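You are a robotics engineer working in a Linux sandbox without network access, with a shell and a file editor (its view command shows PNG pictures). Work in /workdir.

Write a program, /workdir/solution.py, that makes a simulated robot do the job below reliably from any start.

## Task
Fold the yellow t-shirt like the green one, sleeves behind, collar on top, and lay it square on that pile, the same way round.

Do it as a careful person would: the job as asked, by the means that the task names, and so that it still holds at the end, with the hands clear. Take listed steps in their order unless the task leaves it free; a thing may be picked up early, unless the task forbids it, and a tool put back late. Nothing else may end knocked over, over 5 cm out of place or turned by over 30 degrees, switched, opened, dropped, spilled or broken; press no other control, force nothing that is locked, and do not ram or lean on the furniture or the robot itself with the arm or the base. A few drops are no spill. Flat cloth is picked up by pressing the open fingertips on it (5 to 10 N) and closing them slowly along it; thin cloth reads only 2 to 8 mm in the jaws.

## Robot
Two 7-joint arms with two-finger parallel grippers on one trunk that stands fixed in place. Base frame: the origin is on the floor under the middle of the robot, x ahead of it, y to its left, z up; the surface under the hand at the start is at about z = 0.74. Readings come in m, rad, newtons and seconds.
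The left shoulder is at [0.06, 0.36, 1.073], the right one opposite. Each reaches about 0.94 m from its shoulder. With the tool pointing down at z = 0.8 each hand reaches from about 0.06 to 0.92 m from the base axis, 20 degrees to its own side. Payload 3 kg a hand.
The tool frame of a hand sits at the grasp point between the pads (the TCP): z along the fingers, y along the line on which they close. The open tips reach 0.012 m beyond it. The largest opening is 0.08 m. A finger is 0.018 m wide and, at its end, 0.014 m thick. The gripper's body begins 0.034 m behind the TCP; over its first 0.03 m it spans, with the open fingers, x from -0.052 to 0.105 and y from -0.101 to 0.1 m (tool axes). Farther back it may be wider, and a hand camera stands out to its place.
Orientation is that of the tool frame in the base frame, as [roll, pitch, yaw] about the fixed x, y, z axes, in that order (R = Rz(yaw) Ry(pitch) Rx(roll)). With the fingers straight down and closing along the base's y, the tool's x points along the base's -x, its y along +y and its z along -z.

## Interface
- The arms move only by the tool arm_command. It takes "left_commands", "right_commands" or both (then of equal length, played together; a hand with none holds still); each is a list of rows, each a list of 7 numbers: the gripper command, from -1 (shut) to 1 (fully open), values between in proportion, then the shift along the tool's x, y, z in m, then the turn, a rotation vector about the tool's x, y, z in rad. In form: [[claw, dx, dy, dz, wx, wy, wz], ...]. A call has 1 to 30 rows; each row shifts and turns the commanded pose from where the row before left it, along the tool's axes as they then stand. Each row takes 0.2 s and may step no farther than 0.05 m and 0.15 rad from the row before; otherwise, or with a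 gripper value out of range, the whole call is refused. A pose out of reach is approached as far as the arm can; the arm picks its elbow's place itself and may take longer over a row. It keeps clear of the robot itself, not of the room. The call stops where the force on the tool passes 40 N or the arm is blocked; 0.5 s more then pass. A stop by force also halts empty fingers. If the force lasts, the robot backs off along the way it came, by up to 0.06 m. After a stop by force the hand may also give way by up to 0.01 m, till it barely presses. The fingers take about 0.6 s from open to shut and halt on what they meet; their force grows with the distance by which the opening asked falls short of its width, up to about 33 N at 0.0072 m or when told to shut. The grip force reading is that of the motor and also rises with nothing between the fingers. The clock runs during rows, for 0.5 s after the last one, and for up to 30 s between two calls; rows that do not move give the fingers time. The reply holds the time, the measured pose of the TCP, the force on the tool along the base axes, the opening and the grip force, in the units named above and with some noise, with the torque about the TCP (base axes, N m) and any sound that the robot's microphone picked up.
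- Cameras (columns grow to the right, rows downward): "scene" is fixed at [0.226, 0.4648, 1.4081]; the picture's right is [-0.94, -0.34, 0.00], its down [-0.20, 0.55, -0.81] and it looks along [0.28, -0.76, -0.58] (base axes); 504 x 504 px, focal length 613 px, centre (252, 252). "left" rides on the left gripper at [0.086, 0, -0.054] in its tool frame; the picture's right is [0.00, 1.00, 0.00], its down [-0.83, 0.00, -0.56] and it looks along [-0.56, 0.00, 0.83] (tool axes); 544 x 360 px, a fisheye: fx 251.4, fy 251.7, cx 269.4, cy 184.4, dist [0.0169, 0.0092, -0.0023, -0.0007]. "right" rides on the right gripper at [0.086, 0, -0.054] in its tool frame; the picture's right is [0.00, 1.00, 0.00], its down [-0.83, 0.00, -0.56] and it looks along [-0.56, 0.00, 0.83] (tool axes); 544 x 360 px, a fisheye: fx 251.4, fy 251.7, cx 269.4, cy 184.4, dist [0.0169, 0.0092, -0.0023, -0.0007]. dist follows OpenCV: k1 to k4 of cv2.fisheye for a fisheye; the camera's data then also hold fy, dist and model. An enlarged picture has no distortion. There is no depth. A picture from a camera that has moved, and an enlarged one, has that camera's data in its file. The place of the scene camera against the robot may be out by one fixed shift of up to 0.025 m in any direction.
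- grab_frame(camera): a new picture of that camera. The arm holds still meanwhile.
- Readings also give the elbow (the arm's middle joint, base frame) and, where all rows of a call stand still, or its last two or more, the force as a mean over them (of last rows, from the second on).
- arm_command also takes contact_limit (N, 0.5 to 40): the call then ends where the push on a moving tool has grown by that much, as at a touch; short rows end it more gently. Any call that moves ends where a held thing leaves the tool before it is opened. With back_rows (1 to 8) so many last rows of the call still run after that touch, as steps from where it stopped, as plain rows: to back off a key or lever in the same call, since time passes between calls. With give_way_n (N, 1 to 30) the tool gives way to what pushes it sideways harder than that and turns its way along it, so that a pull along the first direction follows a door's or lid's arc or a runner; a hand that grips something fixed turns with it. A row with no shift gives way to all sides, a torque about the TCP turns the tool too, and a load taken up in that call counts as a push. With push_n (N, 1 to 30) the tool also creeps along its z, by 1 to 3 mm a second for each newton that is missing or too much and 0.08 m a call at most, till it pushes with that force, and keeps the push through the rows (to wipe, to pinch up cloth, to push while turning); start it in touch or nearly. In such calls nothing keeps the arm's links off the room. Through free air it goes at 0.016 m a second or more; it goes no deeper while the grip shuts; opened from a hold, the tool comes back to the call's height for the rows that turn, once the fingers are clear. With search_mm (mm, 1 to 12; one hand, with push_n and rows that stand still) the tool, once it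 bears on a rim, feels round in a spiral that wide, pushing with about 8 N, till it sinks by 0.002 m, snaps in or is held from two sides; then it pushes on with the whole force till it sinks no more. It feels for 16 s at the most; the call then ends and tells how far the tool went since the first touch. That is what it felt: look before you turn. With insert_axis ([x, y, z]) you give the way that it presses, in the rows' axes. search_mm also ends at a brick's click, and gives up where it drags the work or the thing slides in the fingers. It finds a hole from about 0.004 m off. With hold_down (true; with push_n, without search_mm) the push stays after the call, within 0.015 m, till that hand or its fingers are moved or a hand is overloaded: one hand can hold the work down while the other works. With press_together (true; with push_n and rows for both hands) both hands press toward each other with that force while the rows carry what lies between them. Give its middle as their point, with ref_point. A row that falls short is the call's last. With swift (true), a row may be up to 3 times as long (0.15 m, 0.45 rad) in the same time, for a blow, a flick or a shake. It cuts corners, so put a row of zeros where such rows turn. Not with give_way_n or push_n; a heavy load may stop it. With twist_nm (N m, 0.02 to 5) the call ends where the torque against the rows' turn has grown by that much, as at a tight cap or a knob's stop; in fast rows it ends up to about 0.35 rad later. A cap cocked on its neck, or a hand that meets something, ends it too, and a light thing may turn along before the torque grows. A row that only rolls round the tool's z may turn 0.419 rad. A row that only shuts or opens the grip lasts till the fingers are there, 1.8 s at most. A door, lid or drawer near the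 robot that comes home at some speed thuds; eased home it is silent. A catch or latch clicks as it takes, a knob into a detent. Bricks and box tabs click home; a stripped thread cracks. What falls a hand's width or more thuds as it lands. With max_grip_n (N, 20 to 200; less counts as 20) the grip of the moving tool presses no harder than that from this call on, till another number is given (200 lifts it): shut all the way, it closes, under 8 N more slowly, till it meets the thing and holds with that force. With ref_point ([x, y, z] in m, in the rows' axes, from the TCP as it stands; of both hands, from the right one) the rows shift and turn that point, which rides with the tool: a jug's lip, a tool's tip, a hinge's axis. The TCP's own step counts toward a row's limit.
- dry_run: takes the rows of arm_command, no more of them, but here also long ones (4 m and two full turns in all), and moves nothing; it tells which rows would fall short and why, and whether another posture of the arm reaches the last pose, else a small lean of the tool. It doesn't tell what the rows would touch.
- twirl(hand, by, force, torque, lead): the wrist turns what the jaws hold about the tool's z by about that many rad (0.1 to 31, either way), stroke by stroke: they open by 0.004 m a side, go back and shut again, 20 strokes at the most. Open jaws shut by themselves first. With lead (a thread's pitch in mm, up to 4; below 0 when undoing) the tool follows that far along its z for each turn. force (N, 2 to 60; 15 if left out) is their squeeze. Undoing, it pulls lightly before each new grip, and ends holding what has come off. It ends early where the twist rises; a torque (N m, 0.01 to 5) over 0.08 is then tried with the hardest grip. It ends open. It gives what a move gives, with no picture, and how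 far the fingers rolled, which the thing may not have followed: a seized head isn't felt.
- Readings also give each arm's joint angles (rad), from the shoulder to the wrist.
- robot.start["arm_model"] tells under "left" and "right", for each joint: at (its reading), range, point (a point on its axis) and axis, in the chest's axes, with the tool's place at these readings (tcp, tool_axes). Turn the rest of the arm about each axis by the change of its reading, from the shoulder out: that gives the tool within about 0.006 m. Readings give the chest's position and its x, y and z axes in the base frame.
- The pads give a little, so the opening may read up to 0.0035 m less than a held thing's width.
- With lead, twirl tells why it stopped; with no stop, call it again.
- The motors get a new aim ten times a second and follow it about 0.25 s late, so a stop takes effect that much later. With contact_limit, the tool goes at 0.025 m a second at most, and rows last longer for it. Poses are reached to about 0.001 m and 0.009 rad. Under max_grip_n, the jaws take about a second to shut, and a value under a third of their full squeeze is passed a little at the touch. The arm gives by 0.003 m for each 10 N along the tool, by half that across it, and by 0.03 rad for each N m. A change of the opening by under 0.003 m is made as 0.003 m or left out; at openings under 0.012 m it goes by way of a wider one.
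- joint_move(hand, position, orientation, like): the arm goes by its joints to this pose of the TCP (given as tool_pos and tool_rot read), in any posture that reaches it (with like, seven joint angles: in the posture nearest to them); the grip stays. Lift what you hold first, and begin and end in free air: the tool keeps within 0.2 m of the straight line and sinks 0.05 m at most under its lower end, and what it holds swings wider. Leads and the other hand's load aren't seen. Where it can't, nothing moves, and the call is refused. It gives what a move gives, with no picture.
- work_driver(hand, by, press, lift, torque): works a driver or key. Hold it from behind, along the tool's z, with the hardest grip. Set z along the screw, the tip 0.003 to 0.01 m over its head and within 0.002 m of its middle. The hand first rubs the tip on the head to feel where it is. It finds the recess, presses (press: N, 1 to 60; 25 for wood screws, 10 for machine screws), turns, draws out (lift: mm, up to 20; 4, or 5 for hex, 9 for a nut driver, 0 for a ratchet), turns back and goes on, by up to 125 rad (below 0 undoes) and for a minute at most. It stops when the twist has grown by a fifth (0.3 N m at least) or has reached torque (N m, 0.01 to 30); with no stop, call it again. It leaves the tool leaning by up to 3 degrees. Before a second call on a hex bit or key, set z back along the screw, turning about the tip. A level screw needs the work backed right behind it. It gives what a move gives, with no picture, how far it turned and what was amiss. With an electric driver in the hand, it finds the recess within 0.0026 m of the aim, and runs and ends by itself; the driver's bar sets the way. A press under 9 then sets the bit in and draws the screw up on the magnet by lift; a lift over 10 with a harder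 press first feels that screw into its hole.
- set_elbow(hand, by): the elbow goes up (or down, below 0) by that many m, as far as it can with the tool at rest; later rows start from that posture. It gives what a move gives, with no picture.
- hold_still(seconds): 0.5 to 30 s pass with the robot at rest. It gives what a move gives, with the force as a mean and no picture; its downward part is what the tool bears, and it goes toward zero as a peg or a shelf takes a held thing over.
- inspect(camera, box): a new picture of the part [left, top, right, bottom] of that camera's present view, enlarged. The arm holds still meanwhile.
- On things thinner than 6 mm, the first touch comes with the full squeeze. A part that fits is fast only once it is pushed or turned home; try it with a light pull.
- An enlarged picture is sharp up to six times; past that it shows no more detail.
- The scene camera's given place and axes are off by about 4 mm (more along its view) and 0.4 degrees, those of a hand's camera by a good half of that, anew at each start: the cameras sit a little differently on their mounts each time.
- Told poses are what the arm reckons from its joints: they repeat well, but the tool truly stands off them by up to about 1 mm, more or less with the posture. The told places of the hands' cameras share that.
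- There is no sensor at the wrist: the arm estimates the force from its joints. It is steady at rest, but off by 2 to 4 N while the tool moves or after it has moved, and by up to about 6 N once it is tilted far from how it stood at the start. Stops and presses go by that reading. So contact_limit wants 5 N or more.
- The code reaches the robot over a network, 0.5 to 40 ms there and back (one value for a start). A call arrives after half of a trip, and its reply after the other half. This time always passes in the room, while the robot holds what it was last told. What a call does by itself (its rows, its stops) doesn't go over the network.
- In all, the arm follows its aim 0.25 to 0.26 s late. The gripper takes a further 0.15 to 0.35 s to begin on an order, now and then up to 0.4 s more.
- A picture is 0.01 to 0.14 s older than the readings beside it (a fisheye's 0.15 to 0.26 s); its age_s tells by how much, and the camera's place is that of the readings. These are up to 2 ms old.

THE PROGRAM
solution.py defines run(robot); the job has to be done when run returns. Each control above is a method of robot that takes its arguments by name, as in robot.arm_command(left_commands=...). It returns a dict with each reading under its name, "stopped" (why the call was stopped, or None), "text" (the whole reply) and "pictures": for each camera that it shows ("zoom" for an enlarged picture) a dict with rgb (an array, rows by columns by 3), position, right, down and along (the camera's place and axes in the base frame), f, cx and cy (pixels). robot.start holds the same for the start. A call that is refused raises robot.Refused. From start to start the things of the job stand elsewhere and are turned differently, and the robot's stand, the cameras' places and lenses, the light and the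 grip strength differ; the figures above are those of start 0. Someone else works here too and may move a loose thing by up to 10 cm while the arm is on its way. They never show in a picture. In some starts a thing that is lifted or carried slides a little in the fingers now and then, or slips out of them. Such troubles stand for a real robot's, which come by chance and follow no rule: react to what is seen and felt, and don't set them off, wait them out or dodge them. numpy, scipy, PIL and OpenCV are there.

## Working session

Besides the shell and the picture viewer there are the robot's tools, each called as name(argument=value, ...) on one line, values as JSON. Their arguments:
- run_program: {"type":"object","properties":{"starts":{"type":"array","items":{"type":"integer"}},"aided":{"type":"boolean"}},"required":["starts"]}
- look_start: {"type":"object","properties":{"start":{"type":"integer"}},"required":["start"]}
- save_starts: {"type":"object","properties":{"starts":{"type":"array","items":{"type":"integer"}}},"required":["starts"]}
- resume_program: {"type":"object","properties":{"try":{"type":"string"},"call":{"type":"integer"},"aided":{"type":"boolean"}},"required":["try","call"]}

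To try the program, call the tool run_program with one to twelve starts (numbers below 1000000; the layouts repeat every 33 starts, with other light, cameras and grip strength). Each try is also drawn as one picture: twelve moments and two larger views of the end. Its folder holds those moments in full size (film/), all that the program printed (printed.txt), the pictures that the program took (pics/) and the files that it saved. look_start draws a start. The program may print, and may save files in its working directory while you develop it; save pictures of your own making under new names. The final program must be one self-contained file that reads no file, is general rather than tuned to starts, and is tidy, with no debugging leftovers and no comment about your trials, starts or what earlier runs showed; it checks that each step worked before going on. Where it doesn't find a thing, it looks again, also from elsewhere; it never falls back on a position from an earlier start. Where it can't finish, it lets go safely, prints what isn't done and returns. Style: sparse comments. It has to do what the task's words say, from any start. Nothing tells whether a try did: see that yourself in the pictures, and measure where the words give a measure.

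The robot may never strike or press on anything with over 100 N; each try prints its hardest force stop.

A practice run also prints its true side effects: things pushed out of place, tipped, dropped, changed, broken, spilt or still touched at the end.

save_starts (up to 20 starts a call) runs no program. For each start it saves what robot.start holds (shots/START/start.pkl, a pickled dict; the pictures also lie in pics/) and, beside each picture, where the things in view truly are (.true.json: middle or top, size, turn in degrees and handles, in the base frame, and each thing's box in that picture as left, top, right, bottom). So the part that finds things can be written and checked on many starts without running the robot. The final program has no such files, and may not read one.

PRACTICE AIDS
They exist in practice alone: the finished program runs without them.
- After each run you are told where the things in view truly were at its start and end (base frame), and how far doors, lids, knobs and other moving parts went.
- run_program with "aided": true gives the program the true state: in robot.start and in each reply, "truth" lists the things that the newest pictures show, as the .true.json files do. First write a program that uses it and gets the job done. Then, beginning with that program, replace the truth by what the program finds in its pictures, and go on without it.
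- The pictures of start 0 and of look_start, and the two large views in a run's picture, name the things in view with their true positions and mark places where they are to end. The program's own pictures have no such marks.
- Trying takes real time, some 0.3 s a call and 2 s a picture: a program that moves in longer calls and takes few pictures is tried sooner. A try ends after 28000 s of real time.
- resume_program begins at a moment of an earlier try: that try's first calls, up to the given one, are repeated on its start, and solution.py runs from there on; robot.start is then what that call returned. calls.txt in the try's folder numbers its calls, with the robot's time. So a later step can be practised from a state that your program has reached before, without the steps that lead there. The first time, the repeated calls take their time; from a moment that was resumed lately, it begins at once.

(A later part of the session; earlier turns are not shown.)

run_program(starts=[0,1,7,8,14,17,18,22,25,26,32,11], aided=true)

```text
start 0: the program ran to its end; ended at 79 s after 74 calls; force stops 0; side effects: none; picture: runs/020_start0/film.png
truly, at the start (base frame, m): yellow t-shirt middle [0.416, -0.048, 0.77], its own corners (two of the hem, then the upper outer ends) [[0.382, -0.034, 0.741], [0.395, 0.023, 0.742], [0.374, -0.013, 0.763], [0.45, -0.05, 0.741]], the middle of its top edge [0.454, 0.013, 0.743], 21% lying open; folded green t-shirt middle [0.417, -0.329, 0.771], turned -96.0 degrees; folded blue t-shirt middle [0.427, -0.332, 0.75], turned -99.0 degrees
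truly, at the end (base frame, m): yellow t-shirt middle [0.416, -0.058, 0.766], its own corners (two of the hem, then the upper outer ends) [[0.382, -0.034, 0.742], [0.401, 0.02, 0.745], [0.376, -0.014, 0.763], [0.45, -0.063, 0.741]], the middle of its top edge [0.462, -0.001, 0.744], 21% lying open; folded green t-shirt middle [0.422, -0.324, 0.771], turned -92.0 degrees; folded blue t-shirt middle [0.432, -0.325, 0.75], turned -92.0 degrees

start 1: the program crashed; ended at 30 s after 38 calls; force stops 0; side effects: tee pile was pushed out of place; picture: runs/020_start1/film.png
truly, at the start (base frame, m): yellow t-shirt middle [0.687, -0.162, 0.77], its own corners (two of the hem, then the upper outer ends) [[0.651, -0.166, 0.741], [0.635, -0.11, 0.742], [0.634, -0.151, 0.763], [0.718, -0.148, 0.741]], the middle of its top edge [0.691, -0.09, 0.743], 21% lying open; folded green t-shirt middle [0.641, -0.439, 0.771], turned -56.0 degrees; folded blue t-shirt middle [0.645, -0.434, 0.75], turned -58.0 degrees
truly, at the end (base frame, m): yellow t-shirt middle [0.687, -0.161, 0.77], its own corners (two of the hem, then the upper outer ends) [[0.651, -0.166, 0.742], [0.636, -0.109, 0.742], [0.634, -0.15, 0.763], [0.718, -0.148, 0.741]], the middle of its top edge [0.692, -0.09, 0.742], 20% lying open; scrap tray middle [0.868, 0.425, 0.751], turned -90.0 degrees
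Traceback (most recent call last):
  File "solution.py", line 1118, in run
    note("off", return_pile(g, site))
                ~~~~~~~~~~~^^^^^^^^^
  File "solution.py", line 954, in return_pile
    first, before = site.pile, seen()
                               ~~~~^^
  File "solution.py", line 950, in seen
    m = find_stack(g, site)[1]
        ~~~~~~~~~~^^^^^^^^^
  File "solution.py", line 942, in find_stack
    pic = over_pile(g, site, z=1.2)
  File "solution.py", line 502, in over_pile
    g.hurry({"left": ([0.48, max(c[1] + 0.5, 0.25), 1.2], outward("left"), 1.0)})
    ~~~~~~~^^^^^^^^^^^^^^^^^^^^^^^^^^^^^^^^^^^^^^^^^^^^^^^^^^^^^^^^^^^^^^^^^^^^^^
  File "solution.py", line 249, in hurry
    self.route(*legs, speed=0.45, spin=2.0, slack=0.03)
    ~~~~~~~~~~^^^^^^^^^^^^^^^^^^^^^^^^^^^^^^^^^^^^^^^^^
  File "solution.py", line 237, in route
    raise Trouble("the arms would meet")
<run_path>.Trouble: the arms would meet

start 7: the program ran to its end; ended at 123 s after 98 calls; force stops 2, the hardest at 40 N; side effects: none; picture: runs/020_start7/film.png
truly, at the start (base frame, m): yellow t-shirt middle [0.542, -0.11, 0.77], its own corners (two of the hem, then the upper outer ends) [[0.513, -0.087, 0.741], [0.542, -0.036, 0.742], [0.511, -0.064, 0.763], [0.574, -0.121, 0.741]], the middle of its top edge [0.595, -0.061, 0.743], 21% lying open; folded green t-shirt middle [0.539, -0.424, 0.771], turned -71.0 degrees; folded blue t-shirt middle [0.547, -0.414, 0.75], turned -74.0 degrees
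truly, at the end (base frame, m): yellow t-shirt middle [0.542, -0.11, 0.77], its own corners (two of the hem, then the upper outer ends) [[0.513, -0.087, 0.741], [0.542, -0.036, 0.742], [0.511, -0.064, 0.763], [0.574, -0.121, 0.741]], the middle of its top edge [0.595, -0.061, 0.743], 21% lying open

start 8: the program crashed; ended at 35 s after 40 calls; force stops 0; side effects: tee pile was pushed out of place; picture: runs/020_start8/film.png
truly, at the start (base frame, m): yellow t-shirt middle [0.669, -0.003, 0.77], its own corners (two of the hem, then the upper outer ends) [[0.633, 0.003, 0.741], [0.633, 0.062, 0.742], [0.62, 0.022, 0.763], [0.703, 0.003, 0.741]], the middle of its top edge [0.692, 0.065, 0.743], 21% lying open; folded green t-shirt middle [0.599, -0.378, 0.771], turned -101.0 degrees; folded blue t-shirt middle [0.609, -0.38, 0.75], turned -103.0 degrees
truly, at the end (base frame, m): yellow t-shirt middle [0.669, -0.003, 0.77], its own corners (two of the hem, then the upper outer ends) [[0.633, 0.003, 0.741], [0.633, 0.062, 0.742], [0.62, 0.022, 0.763], [0.703, 0.003, 0.741]], the middle of its top edge [0.692, 0.065, 0.743], 21% lying open; scrap tray middle [0.868, 0.525, 0.751], turned -90.0 degrees
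Traceback (most recent call last):
  File "solution.py", line 1118, in run
    note("off", return_pile(g, site))
                ~~~~~~~~~~~^^^^^^^^^
  File "solution.py", line 954, in return_pile
    first, before = site.pile, seen()
                               ~~~~^^
  File "solution.py", line 950, in seen
    m = find_stack(g, site)[1]
        ~~~~~~~~~~^^^^^^^^^
  File "solution.py", line 942, in find_stack
    pic = over_pile(g, site, z=1.2)
  File "solution.py", line 502, in over_pile
    g.hurry({"left": ([0.48, max(c[1] + 0.5, 0.25), 1.2], outward("left"), 1.0)})
    ~~~~~~~^^^^^^^^^^^^^^^^^^^^^^^^^^^^^^^^^^^^^^^^^^^^^^^^^^^^^^^^^^^^^^^^^^^^^^
  File "solution.py", line 249, in hurry
    self.route(*legs, speed=0.45, spin=2.0, slack=0.03)
    ~~~~~~~~~~^^^^^^^^^^^^^^^^^^^^^^^^^^^^^^^^^^^^^^^^^
  File "solution.py", line 237, in route
    raise Trouble("the arms would meet")
<run_path>.Trouble: the arms would meet

start 14: the program crashed; ended at 62 s after 62 calls; force stops 0; side effects: tee pile was pushed out of place; picture: runs/020_start14/film.png
truly, at the start (base frame, m): yellow t-shirt middle [0.574, -0.051, 0.77], its own corners (two of the hem, then the upper outer ends) [[0.547, -0.026, 0.741], [0.579, 0.023, 0.742], [0.547, -0.004, 0.763], [0.605, -0.065, 0.741]], the middle of its top edge [0.63, -0.006, 0.743], 21% lying open; folded green t-shirt middle [0.712, -0.358, 0.771], turned -112.0 degrees; folded blue t-shirt middle [0.721, -0.354, 0.75], turned -114.0 degrees
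truly, at the end (base frame, m): yellow t-shirt middle [0.574, -0.051, 0.77], its own corners (two of the hem, then the upper outer ends) [[0.547, -0.026, 0.741], [0.579, 0.023, 0.742], [0.547, -0.004, 0.763], [0.605, -0.065, 0.741]], the middle of its top edge [0.63, -0.006, 0.743], 21% lying open; folded green t-shirt middle [0.564, -0.283, 0.771], turned -103.0 degrees
Traceback (most recent call last):
  File "solution.py", line 175, in ask
    return getattr(self.robot, name)(**kw)
           ~~~~~~~~~~~~~~~~~~~~~~~~~^^^^^^
Refused: it found no way there; nothing moved

During handling of the above exception, another exception occurred:

Traceback (most recent call last):
  File "solution.py", line 1118, in run
    note("off", return_pile(g, site))
                ~~~~~~~~~~~^^^^^^^^^
  File "solution.py", line 956, in return_pile
    if norm(site.home.origin - site.pile.origin) < 0.02 or not stroke(g, site, site.home.origin, False):
                                                               ~~~~~~^^^^^^^^^^^^^^^^^^^^^^^^^^^^^^^^^^
  File "solution.py", line 857, in stroke
    g.swing(above, R, -0.18, [1.1, 0.7, -1.1, 2.3, 0.9, 0.7, np.clip(-yaw - 0.6, -3, 1.8)])
    ~~~~~~~^^^^^^^^^^^^^^^^^^^^^^^^^^^^^^^^^^^^^^^^^^^^^^^^^^^^^^^^^^^^^^^^^^^^^^^^^^^^^^^^
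  File "solution.py", line 262, in swing
    stopped = self.call("joint_move", hand="right", position=p.tolist(),
  File "solution.py", line 180, in call
    self.now = self.ask(name, **kw)
               ~~~~~~~~^^^^^^^^^^^^
  File "solution.py", line 177, in ask
    raise Trouble(f"{name} was refused: {why}")
<run_path>.Trouble: joint_move was refused: it found no way there; nothing moved

start 17: the program ran to its end; ended at 58 s after 55 calls; force stops 1, the hardest at 40 N; side effects: none; picture: runs/020_start17/film.png
truly, at the start (base frame, m): yellow t-shirt middle [0.454, -0.143, 0.77], its own corners (two of the hem, then the upper outer ends) [[0.418, -0.137, 0.741], [0.418, -0.078, 0.742], [0.405, -0.118, 0.763], [0.488, -0.138, 0.741]], the middle of its top edge [0.478, -0.075, 0.743], 21% lying open; folded green t-shirt middle [0.446, -0.42, 0.771], turned -106.0 degrees; folded blue t-shirt middle [0.456, -0.419, 0.75], turned -108.0 degrees
truly, at the end (base frame, m): yellow t-shirt middle [0.454, -0.143, 0.77], its own corners (two of the hem, then the upper outer ends) [[0.418, -0.137, 0.741], [0.418, -0.078, 0.742], [0.405, -0.118, 0.763], [0.488, -0.138, 0.741]], the middle of its top edge [0.478, -0.075, 0.743], 21% lying open; folded green t-shirt middle [0.446, -0.42, 0.771], turned -106.0 degrees; folded blue t-shirt middle [0.456, -0.419, 0.75], turned -108.0 degrees

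start 18: the program crashed; ended at 93 s after 85 calls; force stops 0; side effects: tee pile was pushed out of place; tee pile is still touched; picture: runs/020_start18/film.png
truly, at the start (base frame, m): yellow t-shirt middle [0.766, -0.124, 0.77], its own corners (two of the hem, then the upper outer ends) [[0.734, -0.106, 0.741], [0.754, -0.051, 0.742], [0.729, -0.084, 0.763], [0.799, -0.13, 0.741]], the middle of its top edge [0.811, -0.067, 0.743], 21% lying open; folded green t-shirt middle [0.75, -0.384, 0.771], turned -100.0 degrees; folded blue t-shirt middle [0.76, -0.387, 0.75], turned -102.0 degrees
truly, at the end (base frame, m): yellow t-shirt middle [0.802, -0.125, 0.764], its own corners (two of the hem, then the upper outer ends) [[0.76, -0.109, 0.741], [0.764, -0.057, 0.742], [0.754, -0.098, 0.76], [0.842, -0.118, 0.741]], the middle of its top edge [0.824, -0.055, 0.744], 20% lying open; folded green t-shirt middle [0.762, -0.295, 0.77], turned -102.0 degrees; folded blue t-shirt middle [0.765, -0.3, 0.75], turned -101.0 degrees; scrap tray middle [0.968, 0.425, 0.751], turned -90.0 degrees
Traceback (most recent call last):
  File "solution.py", line 1118, in run
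    note("off", return_pile(g, site))
                ~~~~~~~~~~~^^^^^^^^^
  File "solution.py", line 956, in return_pile
    if norm(site.home.origin - site.pile.origin) < 0.02 or not stroke(g, site, site.home.origin, False):
                                                               ~~~~~~^^^^^^^^^^^^^^^^^^^^^^^^^^^^^^^^^^
  File "solution.py", line 859, in stroke
    g.route({"right": ([*start, 0.81],)}, {"right": ([*start, 0.764],)}, speed=0.05, spin=0.5, contact_limit=12)
    ~~~~~~~^^^^^^^^^^^^^^^^^^^^^^^^^^^^^^^^^^^^^^^^^^^^^^^^^^^^^^^^^^^^^^^^^^^^^^^^^^^^^^^^^^^^^^^^^^^^^^^^^^^^^
  File "solution.py", line 245, in route
    raise Trouble(stopped or "a pose was out of reach")
<run_path>.Trouble: stopped in row 6 (right hand): the force on the tool changed by as much as was asked; the commanded pose now lies on the row's line, as far along as the tool got

start 22: the program crashed; ended at 73 s after 75 calls; force stops 0; side effects: none; picture: runs/020_start22/film.png
truly, at the start (base frame, m): yellow t-shirt middle [0.479, -0.147, 0.77], its own corners (two of the hem, then the upper outer ends) [[0.443, -0.139, 0.741], [0.447, -0.08, 0.742], [0.432, -0.119, 0.763], [0.513, -0.143, 0.741]], the middle of its top edge [0.506, -0.08, 0.743], 21% lying open; folded green t-shirt middle [0.421, -0.379, 0.771], turned -107.0 degrees; folded blue t-shirt middle [0.431, -0.377, 0.75], turned -109.0 degrees
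truly, at the end (base frame, m): yellow t-shirt middle [0.479, -0.147, 0.77], its own corners (two of the hem, then the upper outer ends) [[0.443, -0.139, 0.741], [0.447, -0.08, 0.742], [0.432, -0.119, 0.763], [0.513, -0.143, 0.741]], the middle of its top edge [0.506, -0.08, 0.743], 21% lying open; folded green t-shirt middle [0.385, -0.337, 0.771], turned -100.0 degrees; folded blue t-shirt middle [0.397, -0.348, 0.75], turned -102.0 degrees
Traceback (most recent call last):
  File "solution.py", line 1118, in run
    note("off", return_pile(g, site))
                ~~~~~~~~~~~^^^^^^^^^
  File "solution.py", line 956, in return_pile
    if norm(site.home.origin - site.pile.origin) < 0.02 or not stroke(g, site, site.home.origin, False):
                                                               ~~~~~~^^^^^^^^^^^^^^^^^^^^^^^^^^^^^^^^^^
  File "solution.py", line 858, in stroke
    g.route({"right": ([*start + [0, 0.02], 0.83], R, claw_of(width))}, speed=0.15)
    ~~~~~~~^^^^^^^^^^^^^^^^^^^^^^^^^^^^^^^^^^^^^^^^^^^^^^^^^^^^^^^^^^^^^^^^^^^^^^^^
  File "solution.py", line 245, in route
    raise Trouble(stopped or "a pose was out of reach")
<run_path>.Trouble: a pose was out of reach

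start 25: the program crashed; ended at 31 s after 40 calls; force stops 0; side effects: tee pile was pushed out of place; picture: runs/020_start25/film.png
truly, at the start (base frame, m): yellow t-shirt middle [0.604, -0.041, 0.77], its own corners (two of the hem, then the upper outer ends) [[0.567, -0.044, 0.741], [0.553, 0.013, 0.742], [0.55, -0.029, 0.763], [0.635, -0.027, 0.741]], the middle of its top edge [0.609, 0.031, 0.743], 21% lying open; folded green t-shirt middle [0.519, -0.384, 0.771], turned -96.0 degrees; folded blue t-shirt middle [0.529, -0.387, 0.75], turned -99.0 degrees; scrap tray middle [0.768, 0.525, 0.751], turned -90.0 degrees
truly, at the end (base frame, m): yellow t-shirt middle [0.604, -0.041, 0.77], its own corners (two of the hem, then the upper outer ends) [[0.567, -0.044, 0.741], [0.553, 0.013, 0.742], [0.55, -0.029, 0.763], [0.635, -0.027, 0.741]], the middle of its top edge [0.609, 0.031, 0.743], 21% lying open; scrap tray middle [0.768, 0.525, 0.751], turned -90.0 degrees
Traceback (most recent call last):
  File "solution.py", line 1118, in run
    note("off", return_pile(g, site))
                ~~~~~~~~~~~^^^^^^^^^
  File "solution.py", line 954, in return_pile
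    first, before = site.pile, seen()
                               ~~~~^^
  File "solution.py", line 950, in seen
    m = find_stack(g, site)[1]
        ~~~~~~~~~~^^^^^^^^^
  File "solution.py", line 942, in find_stack
    pic = over_pile(g, site, z=1.2)
  File "solution.py", line 502, in over_pile
    g.hurry({"left": ([0.48, max(c[1] + 0.5, 0.25), 1.2], outward("left"), 1.0)})
    ~~~~~~~^^^^^^^^^^^^^^^^^^^^^^^^^^^^^^^^^^^^^^^^^^^^^^^^^^^^^^^^^^^^^^^^^^^^^^
  File "solution.py", line 249, in hurry
    self.route(*legs, speed=0.45, spin=2.0, slack=0.03)
    ~~~~~~~~~~^^^^^^^^^^^^^^^^^^^^^^^^^^^^^^^^^^^^^^^^^
  File "solution.py", line 237, in route
    raise Trouble("the arms would meet")
<run_path>.Trouble: the arms would meet

start 26: the program ran to its end; ended at 114 s after 100 calls; force stops 1, the hardest at 40 N; side effects: none; picture: runs/020_start26/film.png
truly, at the start (base frame, m): yellow t-shirt middle [0.449, -0.204, 0.77], its own corners (two of the hem, then the upper outer ends) [[0.415, -0.189, 0.741], [0.432, -0.132, 0.742], [0.409, -0.167, 0.763], [0.483, -0.208, 0.741]], the middle of its top edge [0.489, -0.145, 0.743], 21% lying open; folded green t-shirt middle [0.456, -0.441, 0.771], turned -83.0 degrees; folded blue t-shirt middle [0.468, -0.431, 0.75], turned -85.0 degrees
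truly, at the end (base frame, m): yellow t-shirt middle [0.449, -0.207, 0.768], its own corners (two of the hem, then the upper outer ends) [[0.415, -0.189, 0.742], [0.433, -0.133, 0.742], [0.409, -0.167, 0.763], [0.482, -0.212, 0.741]], the middle of its top edge [0.492, -0.149, 0.743], 21% lying open; folded green t-shirt middle [0.464, -0.445, 0.771], turned -82.0 degrees; folded blue t-shirt middle [0.476, -0.435, 0.75], turned -84.0 degrees

start 32: the program crashed; ended at 126 s after 100 calls; force stops 0; side effects: tee pile is still touched; picture: runs/020_start32/film.png
truly, at the start (base frame, m): yellow t-shirt middle [0.599, -0.217, 0.77], its own corners (two of the hem, then the upper outer ends) [[0.568, -0.198, 0.741], [0.589, -0.144, 0.742], [0.563, -0.176, 0.763], [0.633, -0.224, 0.741]], the middle of its top edge [0.646, -0.162, 0.743], 21% lying open; folded green t-shirt middle [0.589, -0.455, 0.771], turned -67.0 degrees; folded blue t-shirt middle [0.596, -0.448, 0.75], turned -69.0 degrees
truly, at the end (base frame, m): yellow t-shirt middle [0.628, -0.351, 0.769], its own corners (two of the hem, then the upper outer ends) [[0.592, -0.342, 0.742], [0.607, -0.307, 0.741], [0.592, -0.334, 0.763], [0.663, -0.345, 0.741]], the middle of its top edge [0.673, -0.297, 0.742], 17% lying open; folded green t-shirt middle [0.563, -0.495, 0.77], turned -95.0 degrees; folded blue t-shirt middle [0.575, -0.491, 0.75], turned -96.0 degrees
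Traceback (most recent call last):
  File "solution.py", line 1118, in run
    note("off", return_pile(g, site))
                ~~~~~~~~~~~^^^^^^^^^
  File "solution.py", line 956, in return_pile
    if norm(site.home.origin - site.pile.origin) < 0.02 or not stroke(g, site, site.home.origin, False):
                                                               ~~~~~~^^^^^^^^^^^^^^^^^^^^^^^^^^^^^^^^^^
  File "solution.py", line 859, in stroke
    g.route({"right": ([*start, 0.81],)}, {"right": ([*start, 0.764],)}, speed=0.05, spin=0.5, contact_limit=12)
    ~~~~~~~^^^^^^^^^^^^^^^^^^^^^^^^^^^^^^^^^^^^^^^^^^^^^^^^^^^^^^^^^^^^^^^^^^^^^^^^^^^^^^^^^^^^^^^^^^^^^^^^^^^^^
  File "solution.py", line 245, in route
    raise Trouble(stopped or "a pose was out of reach")
<run_path>.Trouble: stopped in row 7 (right hand): the force on the tool changed by as much as was asked; the commanded pose now lies on the row's line, as far along as the tool got

start 11: the program crashed; ended at 35 s after 40 calls; force stops 0; side effects: tee pile was pushed out of place; picture: runs/020_start11/film.png
truly, at the start (base frame, m): yellow t-shirt middle [0.589, -0.033, 0.77], its own corners (two of the hem, then the upper outer ends) [[0.553, -0.025, 0.741], [0.555, 0.033, 0.742], [0.541, -0.006, 0.763], [0.623, -0.028, 0.741]], the middle of its top edge [0.615, 0.035, 0.743], 21% lying open; folded green t-shirt middle [0.544, -0.348, 0.771], turned -79.0 degrees; folded blue t-shirt middle [0.555, -0.336, 0.75], turned -82.0 degrees
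truly, at the end (base frame, m): yellow t-shirt middle [0.589, -0.033, 0.77], its own corners (two of the hem, then the upper outer ends) [[0.553, -0.025, 0.741], [0.555, 0.033, 0.742], [0.541, -0.006, 0.763], [0.623, -0.028, 0.741]], the middle of its top edge [0.615, 0.035, 0.743], 21% lying open; scrap tray middle [0.768, 0.525, 0.751], turned -90.0 degrees
Traceback (most recent call last):
  File "solution.py", line 1118, in run
    note("off", return_pile(g, site))
                ~~~~~~~~~~~^^^^^^^^^
  File "solution.py", line 954, in return_pile
    first, before = site.pile, seen()
                               ~~~~^^
  File "solution.py", line 950, in seen
    m = find_stack(g, site)[1]
        ~~~~~~~~~~^^^^^^^^^
  File "solution.py", line 942, in find_stack
    pic = over_pile(g, site, z=1.2)
  File "solution.py", line 502, in over_pile
    g.hurry({"left": ([0.48, max(c[1] + 0.5, 0.25), 1.2], outward("left"), 1.0)})
    ~~~~~~~^^^^^^^^^^^^^^^^^^^^^^^^^^^^^^^^^^^^^^^^^^^^^^^^^^^^^^^^^^^^^^^^^^^^^^
  File "solution.py", line 249, in hurry
    self.route(*legs, speed=0.45, spin=2.0, slack=0.03)
    ~~~~~~~~~~^^^^^^^^^^^^^^^^^^^^^^^^^^^^^^^^^^^^^^^^^
  File "solution.py", line 237, in route
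    raise Trouble("the arms would meet")
<run_path>.Trouble: the arms would meet
```

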